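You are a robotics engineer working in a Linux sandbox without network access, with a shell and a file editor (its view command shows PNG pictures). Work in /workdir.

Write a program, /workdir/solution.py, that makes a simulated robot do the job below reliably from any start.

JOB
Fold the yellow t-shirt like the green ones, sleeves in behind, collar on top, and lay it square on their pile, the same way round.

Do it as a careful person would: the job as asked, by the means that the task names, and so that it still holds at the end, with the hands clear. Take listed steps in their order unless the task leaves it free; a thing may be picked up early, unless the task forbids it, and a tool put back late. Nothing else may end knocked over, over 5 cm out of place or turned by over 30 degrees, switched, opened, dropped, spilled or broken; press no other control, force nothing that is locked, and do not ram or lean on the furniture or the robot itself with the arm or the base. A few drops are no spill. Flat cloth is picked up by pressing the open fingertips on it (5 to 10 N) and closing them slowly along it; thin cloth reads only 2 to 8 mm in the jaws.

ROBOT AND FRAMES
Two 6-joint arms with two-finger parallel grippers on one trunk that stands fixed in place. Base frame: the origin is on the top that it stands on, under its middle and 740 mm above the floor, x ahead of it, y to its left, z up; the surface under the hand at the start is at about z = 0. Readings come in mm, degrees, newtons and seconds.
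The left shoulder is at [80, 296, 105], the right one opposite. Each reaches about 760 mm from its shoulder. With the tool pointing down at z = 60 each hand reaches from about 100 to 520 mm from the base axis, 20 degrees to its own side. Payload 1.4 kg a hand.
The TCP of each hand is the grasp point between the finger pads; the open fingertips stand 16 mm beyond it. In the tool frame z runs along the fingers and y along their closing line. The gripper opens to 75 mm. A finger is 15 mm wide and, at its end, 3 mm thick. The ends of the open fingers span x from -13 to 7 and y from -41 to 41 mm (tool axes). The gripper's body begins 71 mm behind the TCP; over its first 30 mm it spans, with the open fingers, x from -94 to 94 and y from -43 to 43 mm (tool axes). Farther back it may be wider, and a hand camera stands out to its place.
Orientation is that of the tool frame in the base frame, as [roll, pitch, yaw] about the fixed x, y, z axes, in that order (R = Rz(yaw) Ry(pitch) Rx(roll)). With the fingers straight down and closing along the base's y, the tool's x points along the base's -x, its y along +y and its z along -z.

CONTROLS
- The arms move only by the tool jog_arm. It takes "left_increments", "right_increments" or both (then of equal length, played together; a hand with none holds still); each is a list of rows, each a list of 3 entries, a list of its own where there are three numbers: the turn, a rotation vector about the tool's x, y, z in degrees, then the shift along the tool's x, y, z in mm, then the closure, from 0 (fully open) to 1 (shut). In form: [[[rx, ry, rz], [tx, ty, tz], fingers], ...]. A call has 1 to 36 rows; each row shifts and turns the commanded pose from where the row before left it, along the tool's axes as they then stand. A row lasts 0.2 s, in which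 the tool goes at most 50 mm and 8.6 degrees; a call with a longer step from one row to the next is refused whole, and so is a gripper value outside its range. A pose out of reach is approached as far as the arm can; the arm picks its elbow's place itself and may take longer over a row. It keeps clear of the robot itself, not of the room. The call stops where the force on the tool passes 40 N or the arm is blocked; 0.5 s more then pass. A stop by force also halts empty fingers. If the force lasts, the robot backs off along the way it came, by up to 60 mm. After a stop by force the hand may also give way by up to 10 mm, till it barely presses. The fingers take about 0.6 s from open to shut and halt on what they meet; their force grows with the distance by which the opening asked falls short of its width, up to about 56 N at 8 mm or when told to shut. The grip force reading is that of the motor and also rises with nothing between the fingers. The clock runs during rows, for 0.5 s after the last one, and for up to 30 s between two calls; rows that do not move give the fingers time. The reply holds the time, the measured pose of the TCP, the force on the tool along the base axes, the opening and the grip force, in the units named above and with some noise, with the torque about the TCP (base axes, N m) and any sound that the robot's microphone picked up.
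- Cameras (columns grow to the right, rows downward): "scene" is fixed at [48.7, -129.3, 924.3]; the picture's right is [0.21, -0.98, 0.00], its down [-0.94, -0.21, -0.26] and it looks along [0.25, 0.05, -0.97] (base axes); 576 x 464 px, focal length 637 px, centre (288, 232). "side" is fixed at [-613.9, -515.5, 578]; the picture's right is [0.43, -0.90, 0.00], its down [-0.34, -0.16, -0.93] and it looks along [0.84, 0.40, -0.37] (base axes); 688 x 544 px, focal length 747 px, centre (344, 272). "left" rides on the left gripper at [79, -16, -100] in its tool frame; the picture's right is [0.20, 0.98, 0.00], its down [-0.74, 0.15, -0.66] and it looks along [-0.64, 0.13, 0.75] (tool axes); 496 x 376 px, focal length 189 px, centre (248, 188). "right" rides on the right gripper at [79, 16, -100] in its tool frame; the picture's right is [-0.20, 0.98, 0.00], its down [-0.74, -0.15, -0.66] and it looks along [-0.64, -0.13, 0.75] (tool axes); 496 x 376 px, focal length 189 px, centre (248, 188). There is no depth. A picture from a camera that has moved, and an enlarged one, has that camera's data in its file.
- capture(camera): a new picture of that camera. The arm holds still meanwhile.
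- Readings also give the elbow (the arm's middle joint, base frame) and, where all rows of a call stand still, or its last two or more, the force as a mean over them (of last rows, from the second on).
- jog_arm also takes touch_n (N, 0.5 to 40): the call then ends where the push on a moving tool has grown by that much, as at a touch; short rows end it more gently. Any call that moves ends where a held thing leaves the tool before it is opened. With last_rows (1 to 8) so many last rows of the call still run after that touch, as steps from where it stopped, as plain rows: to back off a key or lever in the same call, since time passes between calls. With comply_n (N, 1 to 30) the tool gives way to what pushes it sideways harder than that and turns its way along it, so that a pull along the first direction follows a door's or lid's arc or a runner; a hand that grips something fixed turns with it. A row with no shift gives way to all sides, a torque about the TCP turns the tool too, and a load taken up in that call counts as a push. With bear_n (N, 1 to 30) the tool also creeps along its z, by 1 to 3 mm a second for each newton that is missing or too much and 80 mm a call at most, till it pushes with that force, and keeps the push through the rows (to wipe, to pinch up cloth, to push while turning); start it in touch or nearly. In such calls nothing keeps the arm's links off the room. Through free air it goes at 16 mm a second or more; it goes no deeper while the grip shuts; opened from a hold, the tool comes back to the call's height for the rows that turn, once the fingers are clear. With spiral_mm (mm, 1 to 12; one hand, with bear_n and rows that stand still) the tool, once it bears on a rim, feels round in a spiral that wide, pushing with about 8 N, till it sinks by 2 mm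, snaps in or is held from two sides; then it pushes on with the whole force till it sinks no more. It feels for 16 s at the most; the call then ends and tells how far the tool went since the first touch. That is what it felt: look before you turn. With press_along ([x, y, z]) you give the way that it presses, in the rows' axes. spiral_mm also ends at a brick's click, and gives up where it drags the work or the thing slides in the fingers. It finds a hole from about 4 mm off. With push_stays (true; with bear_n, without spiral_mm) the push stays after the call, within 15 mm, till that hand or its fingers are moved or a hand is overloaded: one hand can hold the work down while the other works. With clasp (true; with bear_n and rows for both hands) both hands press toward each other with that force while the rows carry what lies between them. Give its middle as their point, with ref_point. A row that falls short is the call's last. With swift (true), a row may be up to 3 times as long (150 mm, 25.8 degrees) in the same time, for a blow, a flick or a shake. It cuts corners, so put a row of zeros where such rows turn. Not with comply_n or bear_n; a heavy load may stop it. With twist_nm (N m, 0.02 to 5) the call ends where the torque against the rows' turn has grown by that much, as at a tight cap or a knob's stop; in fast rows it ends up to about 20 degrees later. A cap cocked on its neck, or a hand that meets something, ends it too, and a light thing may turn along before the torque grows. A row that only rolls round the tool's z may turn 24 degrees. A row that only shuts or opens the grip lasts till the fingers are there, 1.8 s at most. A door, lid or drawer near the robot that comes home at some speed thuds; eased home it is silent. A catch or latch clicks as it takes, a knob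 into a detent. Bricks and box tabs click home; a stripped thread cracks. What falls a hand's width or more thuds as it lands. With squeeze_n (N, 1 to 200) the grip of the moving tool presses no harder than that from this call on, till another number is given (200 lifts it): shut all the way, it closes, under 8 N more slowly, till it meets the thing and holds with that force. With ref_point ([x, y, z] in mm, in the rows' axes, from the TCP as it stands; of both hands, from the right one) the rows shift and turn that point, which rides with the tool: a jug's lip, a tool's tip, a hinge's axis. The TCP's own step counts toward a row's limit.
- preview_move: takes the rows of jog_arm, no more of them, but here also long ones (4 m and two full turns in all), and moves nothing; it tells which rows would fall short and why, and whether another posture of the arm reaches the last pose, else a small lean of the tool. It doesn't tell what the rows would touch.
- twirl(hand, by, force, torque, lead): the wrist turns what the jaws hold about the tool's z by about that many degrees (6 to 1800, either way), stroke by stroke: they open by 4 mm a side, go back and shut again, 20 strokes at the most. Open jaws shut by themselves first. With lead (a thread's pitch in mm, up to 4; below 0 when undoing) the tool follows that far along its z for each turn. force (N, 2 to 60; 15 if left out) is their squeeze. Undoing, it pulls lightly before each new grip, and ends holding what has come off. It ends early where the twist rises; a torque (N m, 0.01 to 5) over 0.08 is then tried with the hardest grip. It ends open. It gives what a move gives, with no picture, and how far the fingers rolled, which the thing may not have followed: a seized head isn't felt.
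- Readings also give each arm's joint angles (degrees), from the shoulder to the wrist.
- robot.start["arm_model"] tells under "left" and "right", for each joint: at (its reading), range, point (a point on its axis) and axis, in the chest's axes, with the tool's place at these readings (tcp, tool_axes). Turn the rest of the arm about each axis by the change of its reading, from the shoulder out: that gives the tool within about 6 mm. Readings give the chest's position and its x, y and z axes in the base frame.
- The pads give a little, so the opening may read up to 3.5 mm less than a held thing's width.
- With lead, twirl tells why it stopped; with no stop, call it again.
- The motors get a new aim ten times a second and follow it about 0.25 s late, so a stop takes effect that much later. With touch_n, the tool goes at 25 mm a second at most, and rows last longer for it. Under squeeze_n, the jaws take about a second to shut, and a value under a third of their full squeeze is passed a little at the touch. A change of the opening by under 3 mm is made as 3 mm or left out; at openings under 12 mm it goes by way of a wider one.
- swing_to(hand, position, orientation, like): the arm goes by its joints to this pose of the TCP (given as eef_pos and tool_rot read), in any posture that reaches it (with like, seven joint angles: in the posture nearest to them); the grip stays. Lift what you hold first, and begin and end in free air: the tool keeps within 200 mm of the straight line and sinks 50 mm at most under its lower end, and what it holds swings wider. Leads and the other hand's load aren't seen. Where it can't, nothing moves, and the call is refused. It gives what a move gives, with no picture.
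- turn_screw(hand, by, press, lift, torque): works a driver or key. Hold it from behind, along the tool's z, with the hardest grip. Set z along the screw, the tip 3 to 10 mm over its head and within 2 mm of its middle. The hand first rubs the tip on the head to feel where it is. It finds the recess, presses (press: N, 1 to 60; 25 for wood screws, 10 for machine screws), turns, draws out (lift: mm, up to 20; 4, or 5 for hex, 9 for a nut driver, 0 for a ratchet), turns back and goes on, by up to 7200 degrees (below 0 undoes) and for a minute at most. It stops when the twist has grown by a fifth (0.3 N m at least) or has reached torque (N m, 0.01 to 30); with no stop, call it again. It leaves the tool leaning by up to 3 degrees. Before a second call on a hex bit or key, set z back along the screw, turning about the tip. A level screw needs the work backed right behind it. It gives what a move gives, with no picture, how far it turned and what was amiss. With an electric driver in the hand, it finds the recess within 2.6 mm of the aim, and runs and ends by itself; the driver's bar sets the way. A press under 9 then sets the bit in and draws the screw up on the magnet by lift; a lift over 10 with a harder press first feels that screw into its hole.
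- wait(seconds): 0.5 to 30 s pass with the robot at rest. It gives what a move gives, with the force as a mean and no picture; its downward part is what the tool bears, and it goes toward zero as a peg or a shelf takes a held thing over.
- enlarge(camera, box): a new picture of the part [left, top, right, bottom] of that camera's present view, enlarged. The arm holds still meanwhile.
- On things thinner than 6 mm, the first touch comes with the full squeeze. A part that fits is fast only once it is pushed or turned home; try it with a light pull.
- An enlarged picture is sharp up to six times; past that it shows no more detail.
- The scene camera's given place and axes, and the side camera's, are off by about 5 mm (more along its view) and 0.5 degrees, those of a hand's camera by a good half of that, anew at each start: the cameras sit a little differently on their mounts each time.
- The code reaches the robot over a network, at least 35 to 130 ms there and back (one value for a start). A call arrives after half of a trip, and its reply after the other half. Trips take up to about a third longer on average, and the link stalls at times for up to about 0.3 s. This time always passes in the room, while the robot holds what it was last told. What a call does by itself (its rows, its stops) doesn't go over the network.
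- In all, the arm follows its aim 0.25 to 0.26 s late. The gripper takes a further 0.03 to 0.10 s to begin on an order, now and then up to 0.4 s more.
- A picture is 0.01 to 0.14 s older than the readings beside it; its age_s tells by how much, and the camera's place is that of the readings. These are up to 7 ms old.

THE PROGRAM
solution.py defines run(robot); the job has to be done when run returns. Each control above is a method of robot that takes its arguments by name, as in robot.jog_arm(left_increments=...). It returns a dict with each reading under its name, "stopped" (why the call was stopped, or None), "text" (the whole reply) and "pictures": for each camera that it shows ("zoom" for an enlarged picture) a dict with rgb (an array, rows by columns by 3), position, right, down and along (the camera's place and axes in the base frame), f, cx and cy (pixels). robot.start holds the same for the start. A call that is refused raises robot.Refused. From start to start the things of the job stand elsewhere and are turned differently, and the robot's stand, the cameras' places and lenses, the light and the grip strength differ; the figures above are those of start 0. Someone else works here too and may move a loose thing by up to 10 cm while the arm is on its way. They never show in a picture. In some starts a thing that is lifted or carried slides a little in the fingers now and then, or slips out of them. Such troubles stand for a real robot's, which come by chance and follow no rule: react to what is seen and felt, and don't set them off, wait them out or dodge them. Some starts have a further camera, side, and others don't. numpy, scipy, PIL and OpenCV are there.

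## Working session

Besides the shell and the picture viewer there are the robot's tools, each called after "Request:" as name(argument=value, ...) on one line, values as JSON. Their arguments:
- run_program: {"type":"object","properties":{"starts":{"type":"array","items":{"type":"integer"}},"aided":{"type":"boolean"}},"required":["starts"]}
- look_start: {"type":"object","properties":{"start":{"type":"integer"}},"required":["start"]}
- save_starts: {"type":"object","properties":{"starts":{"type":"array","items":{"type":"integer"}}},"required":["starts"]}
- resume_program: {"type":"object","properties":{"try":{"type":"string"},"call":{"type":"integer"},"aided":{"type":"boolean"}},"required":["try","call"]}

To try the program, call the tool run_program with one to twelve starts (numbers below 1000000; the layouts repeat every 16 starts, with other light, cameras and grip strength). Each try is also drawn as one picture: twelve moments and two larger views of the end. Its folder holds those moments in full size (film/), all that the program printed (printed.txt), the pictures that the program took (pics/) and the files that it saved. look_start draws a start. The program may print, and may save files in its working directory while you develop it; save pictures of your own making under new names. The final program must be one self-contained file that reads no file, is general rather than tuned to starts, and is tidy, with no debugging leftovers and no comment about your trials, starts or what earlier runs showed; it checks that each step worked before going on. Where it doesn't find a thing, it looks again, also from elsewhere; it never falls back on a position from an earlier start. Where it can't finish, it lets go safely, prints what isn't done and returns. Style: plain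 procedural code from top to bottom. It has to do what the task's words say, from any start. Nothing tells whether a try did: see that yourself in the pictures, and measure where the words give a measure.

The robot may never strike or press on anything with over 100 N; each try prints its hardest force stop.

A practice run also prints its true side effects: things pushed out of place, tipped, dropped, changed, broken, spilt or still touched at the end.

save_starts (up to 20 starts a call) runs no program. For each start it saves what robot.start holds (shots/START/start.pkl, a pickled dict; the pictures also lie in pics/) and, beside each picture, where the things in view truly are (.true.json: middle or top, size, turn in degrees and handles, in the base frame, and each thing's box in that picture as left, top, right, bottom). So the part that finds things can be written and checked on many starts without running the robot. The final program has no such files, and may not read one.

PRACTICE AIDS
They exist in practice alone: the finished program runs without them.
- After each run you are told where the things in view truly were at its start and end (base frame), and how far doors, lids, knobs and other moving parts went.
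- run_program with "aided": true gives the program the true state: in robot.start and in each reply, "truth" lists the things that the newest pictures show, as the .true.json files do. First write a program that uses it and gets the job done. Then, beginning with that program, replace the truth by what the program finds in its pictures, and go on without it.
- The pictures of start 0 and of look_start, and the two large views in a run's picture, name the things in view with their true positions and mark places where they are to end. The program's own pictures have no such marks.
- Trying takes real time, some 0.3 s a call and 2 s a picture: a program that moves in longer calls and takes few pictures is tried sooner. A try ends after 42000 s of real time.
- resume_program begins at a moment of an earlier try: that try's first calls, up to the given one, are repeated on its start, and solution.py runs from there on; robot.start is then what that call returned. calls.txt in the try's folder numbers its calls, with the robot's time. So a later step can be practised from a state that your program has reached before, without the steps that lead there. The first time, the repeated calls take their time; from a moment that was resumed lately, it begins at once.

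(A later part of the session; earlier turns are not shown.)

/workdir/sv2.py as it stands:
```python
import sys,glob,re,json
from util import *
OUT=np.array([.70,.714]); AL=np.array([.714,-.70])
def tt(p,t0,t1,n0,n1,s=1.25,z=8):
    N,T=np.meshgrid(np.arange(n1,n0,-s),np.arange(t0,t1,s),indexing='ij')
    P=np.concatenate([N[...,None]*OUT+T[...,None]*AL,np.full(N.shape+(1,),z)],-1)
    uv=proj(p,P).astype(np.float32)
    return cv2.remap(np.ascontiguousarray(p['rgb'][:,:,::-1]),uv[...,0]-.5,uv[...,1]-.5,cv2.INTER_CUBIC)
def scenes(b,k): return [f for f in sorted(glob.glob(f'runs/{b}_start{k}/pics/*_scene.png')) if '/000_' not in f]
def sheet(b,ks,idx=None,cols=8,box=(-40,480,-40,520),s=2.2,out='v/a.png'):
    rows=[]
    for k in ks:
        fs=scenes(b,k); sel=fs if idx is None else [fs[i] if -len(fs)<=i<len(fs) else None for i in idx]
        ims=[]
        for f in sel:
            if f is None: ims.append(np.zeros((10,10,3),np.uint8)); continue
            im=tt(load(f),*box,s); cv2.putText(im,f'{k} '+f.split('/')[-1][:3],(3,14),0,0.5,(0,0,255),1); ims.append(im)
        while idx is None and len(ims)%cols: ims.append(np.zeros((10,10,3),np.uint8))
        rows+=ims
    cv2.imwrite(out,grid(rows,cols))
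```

View /workdir/v/a.png

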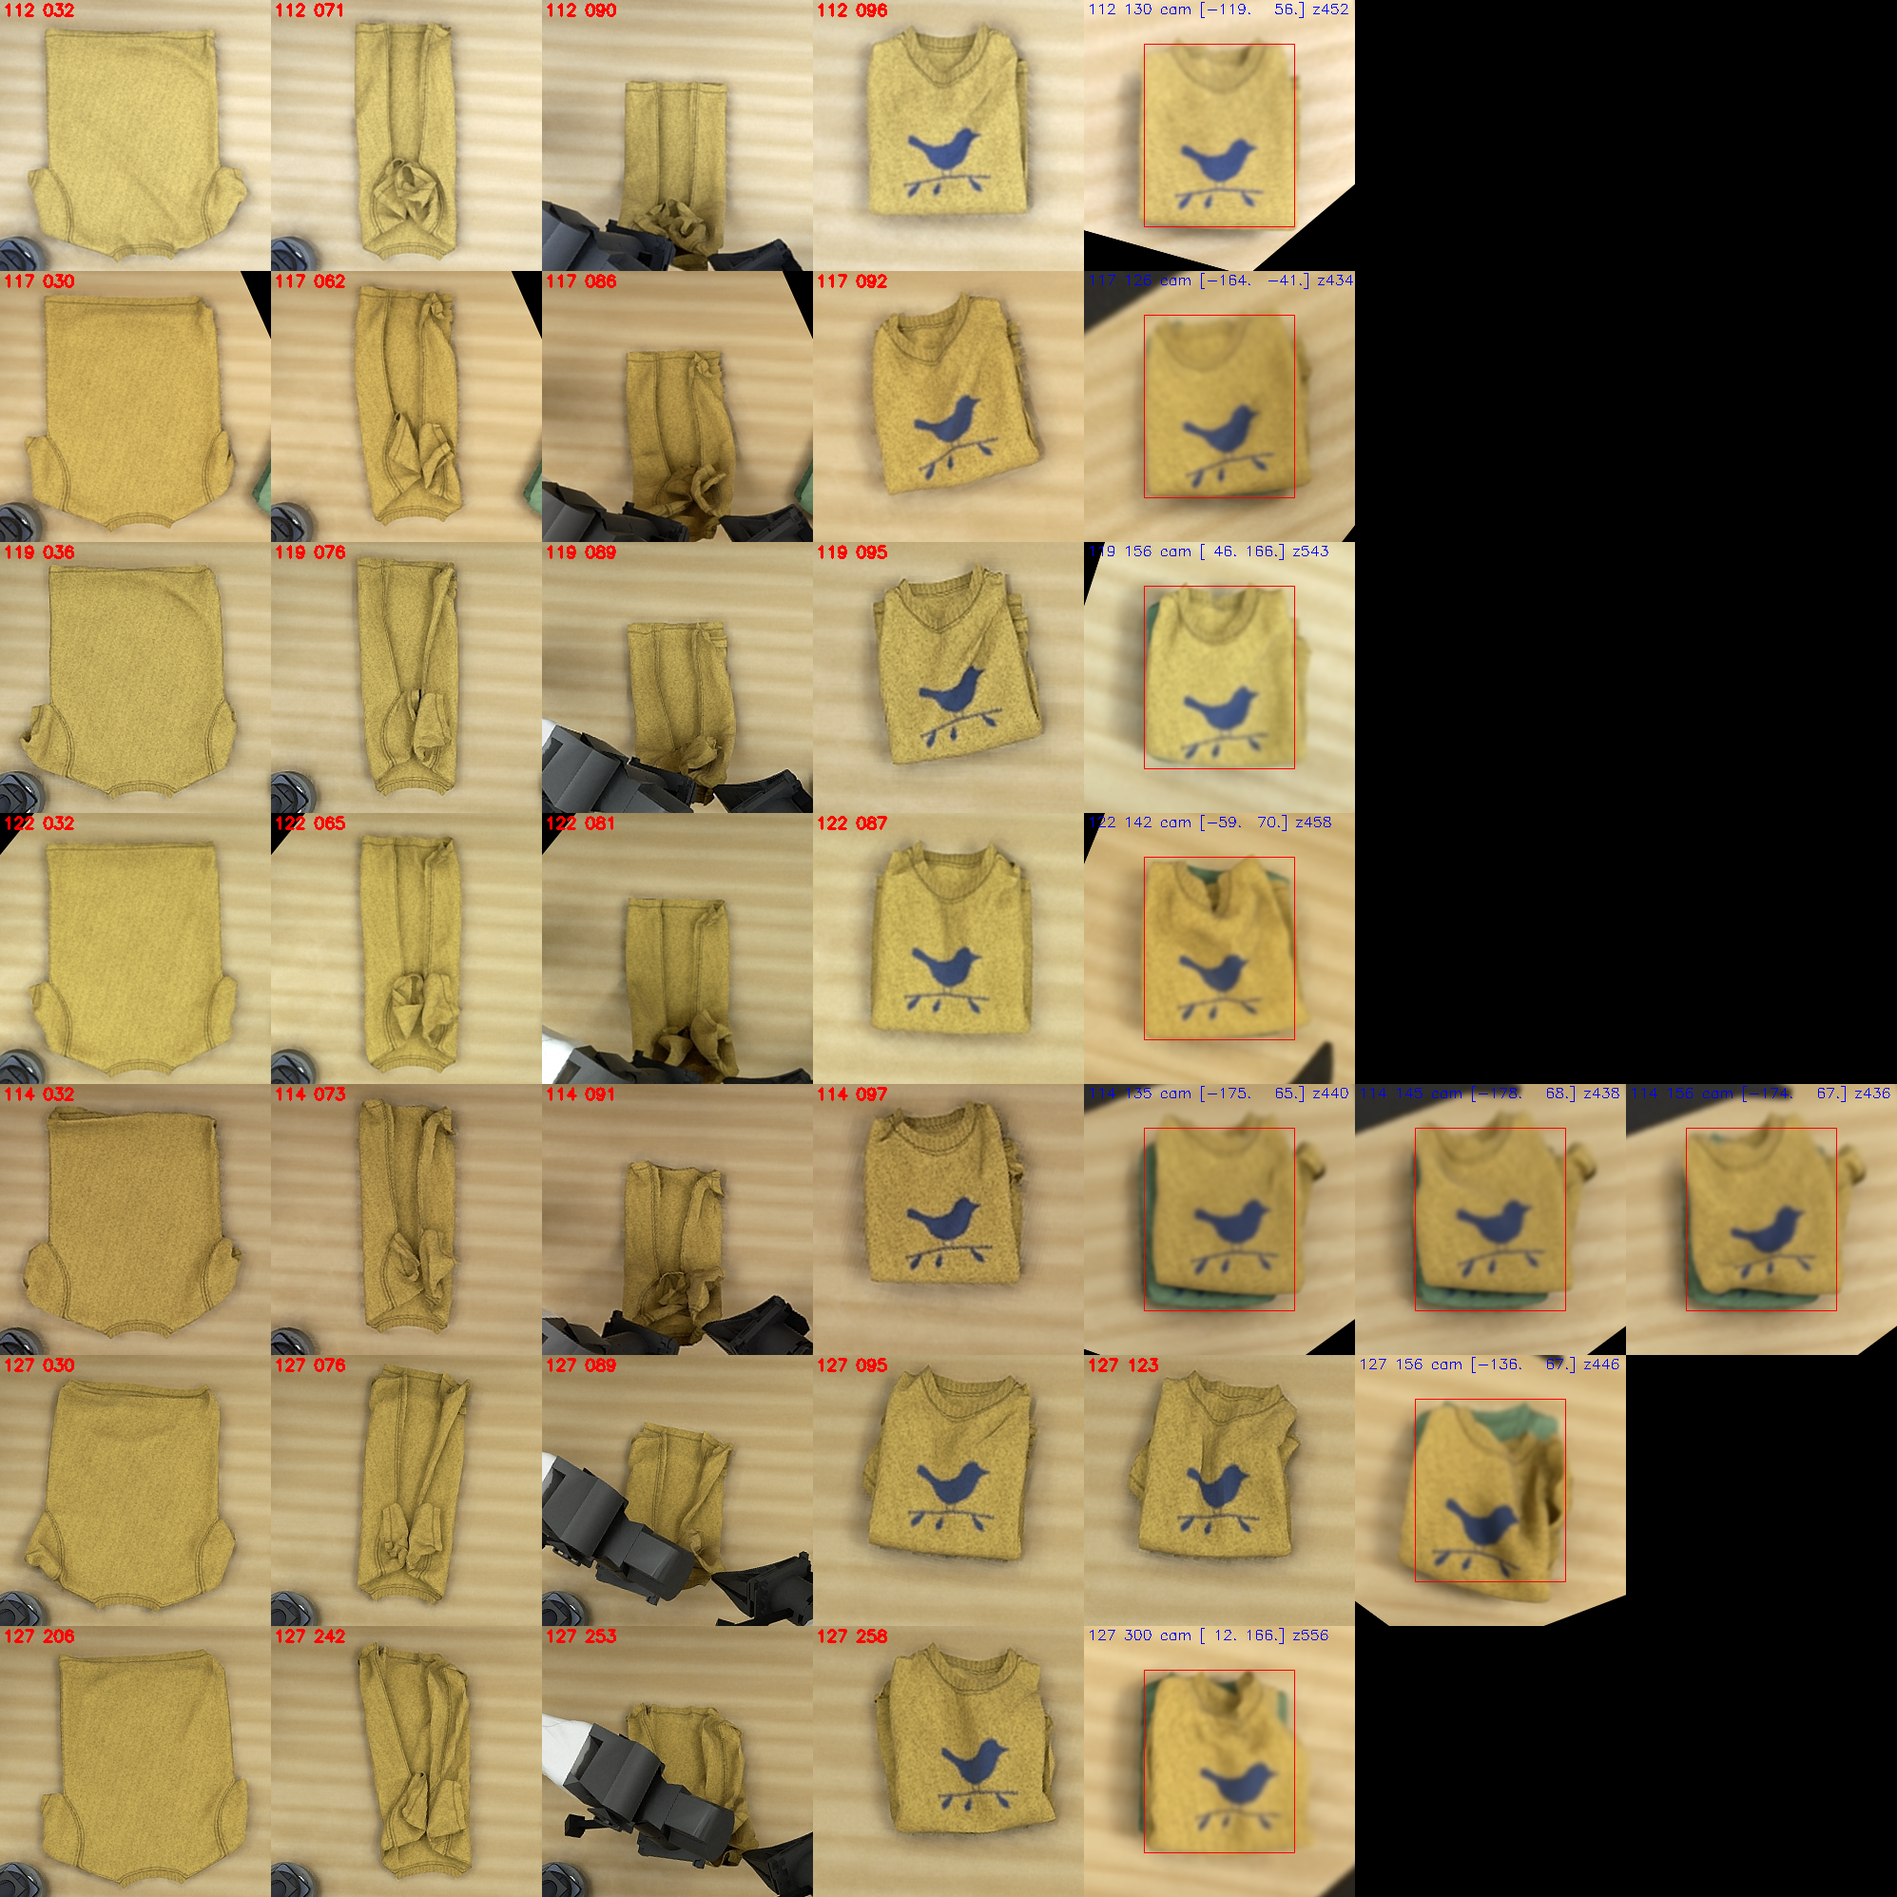

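```bash
cd /workdir; python pk.py 039 7 113 120 125 126; grep -h -E "^  flat" runs/039_start1{12,17,19,22,14,27}/log.txt | head -8 | tr '\n' ';'; for k in 113 120 125 126; do echo; echo $k; grep -B2 -A1 -E "^STRIP" runs/039_start$k/log.txt | grep -E "^  flat" | tr '\n' ';'; done
```

```text
  flat 134 316 417 6.0 [204. 429.] 48;  flat 136 319 425 9.0 [212. 427.] 48;  flat 136 321 420 11.0 [212. 426.] 48;  flat 135 318 429 6.0 [211. 432.] 47;  flat 133 316 412 8.0 [214. 445.] 47;  flat 130 314 416 12.0 [224. 435.] 42;  flat 135 315 423 9.0 [228. 435.] 49;
113
  flat 122 304 412 17.0 [214. 438.] 39;  flat 130 312 414 8.0 [212. 429.] 45;
120
  flat 138 323 426 12.0 [213. 426.] 46;  flat 134 318 423 19.0 [223. 433.] 48;
125
  flat 122 288 419 12.0 [204. 429.] 46;
126
  flat 134 317 414 4.0 [191. 430.] 42;
```

View /workdir/v/a.png

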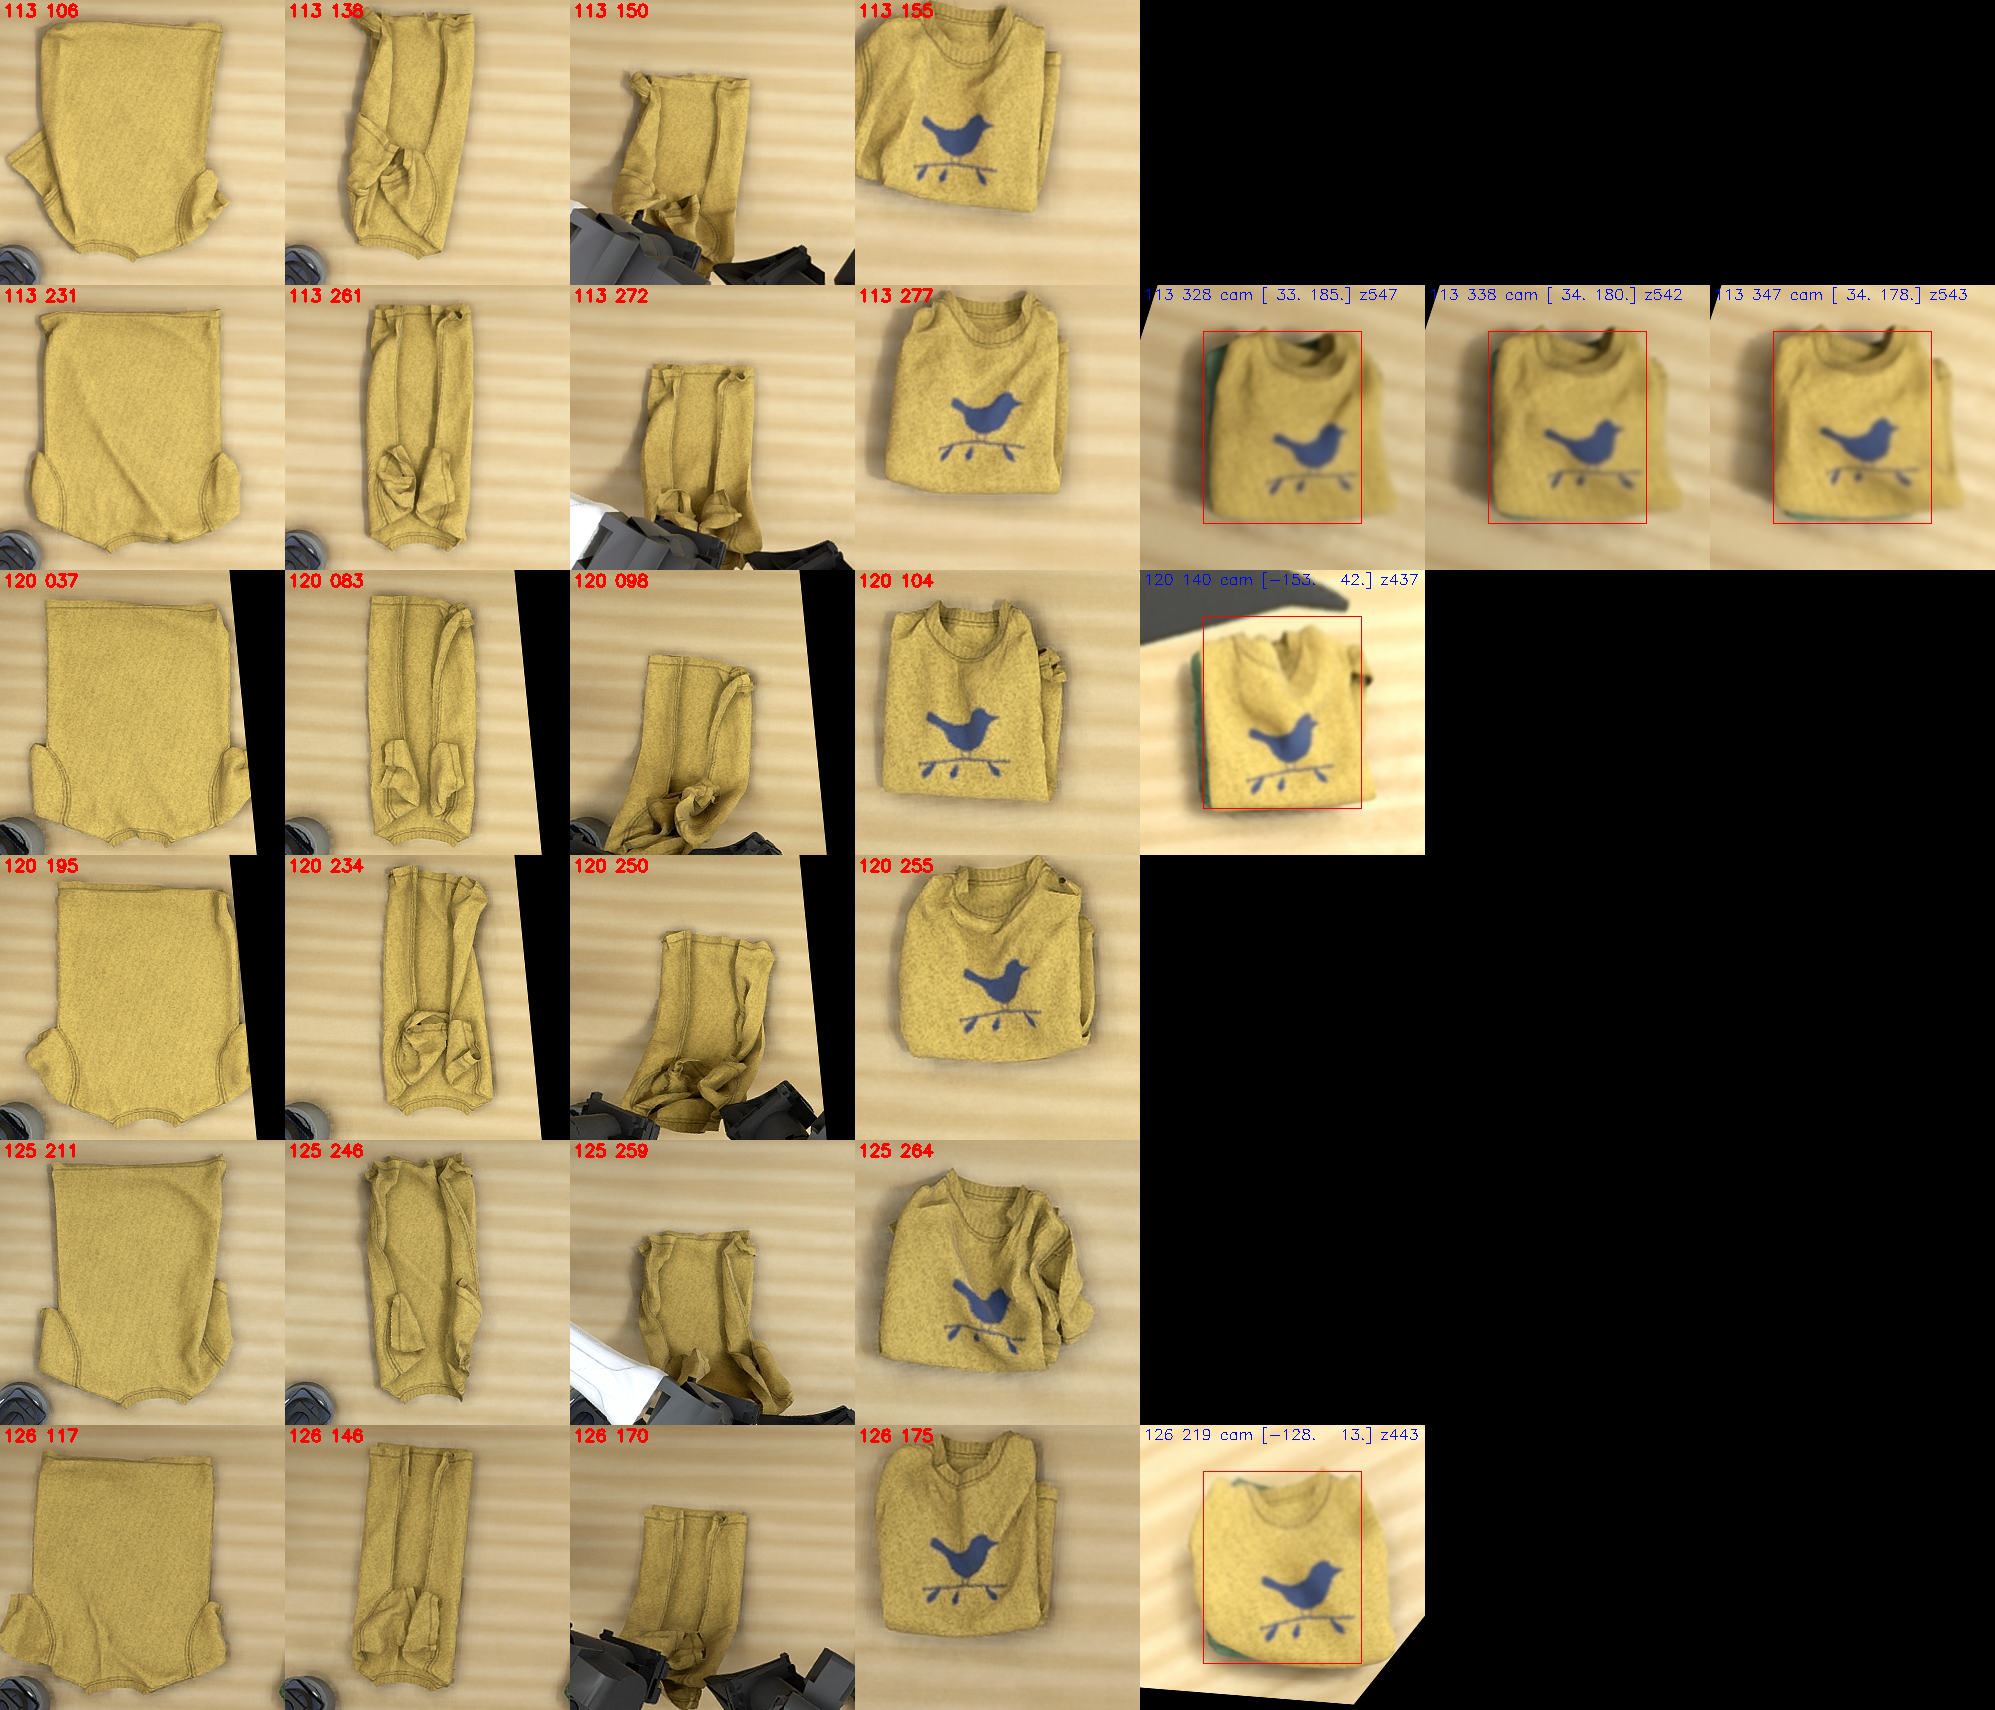

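```bash
cd /workdir; ls; wc -l parts/*.py; ls runs | tail -15
```

```text
L.py
b.sh
bs.py
bs2.py
bv.py
ds.pkl
ds.py
ds2.pkl
ds2.py
dv.py
ed.py
exp.py
exp_016.py
exp_side.py
fin.py
fv.py
hd.py
hd2.py
hd3.py
hv.py
kin.py
m2.py
mock.py
motion.py
mv.py
ov.py
packs.py
parts
parts_017
parts_018
parts_019
parts_026
parts_029
parts_030
parts_033
parts_036
parts_038
parts_old
pics
pk.py
pv.py
runs
rv.py
rv2.py
s1.py
s2.py
s3.py
shots
sm.py
solution.py
sq.py
start0
sv.py
sv2.py
t.py
t2.py
t3.py
tp.py
tq.py
util.py
v
vw.py
x_begin.py
x_fold.py
x_hang.py
x_push.py
x_res.py
x_roll.py
   44 parts/05_dev.py
  245 parts/10_arm.py
  249 parts/20_hands.py
  187 parts/30_sight.py
   95 parts/40_pile.py
  242 parts/50_spread.py
  194 parts/60_fold.py
   79 parts/65_slide.py
  295 parts/70_stack.py
   53 parts/80_job.py
 1683 total
038_start105
038_start108
038_start109
038_start97
038_start99
039_start112
039_start113
039_start114
039_start117
039_start119
039_start120
039_start122
039_start125
039_start126
039_start127
```

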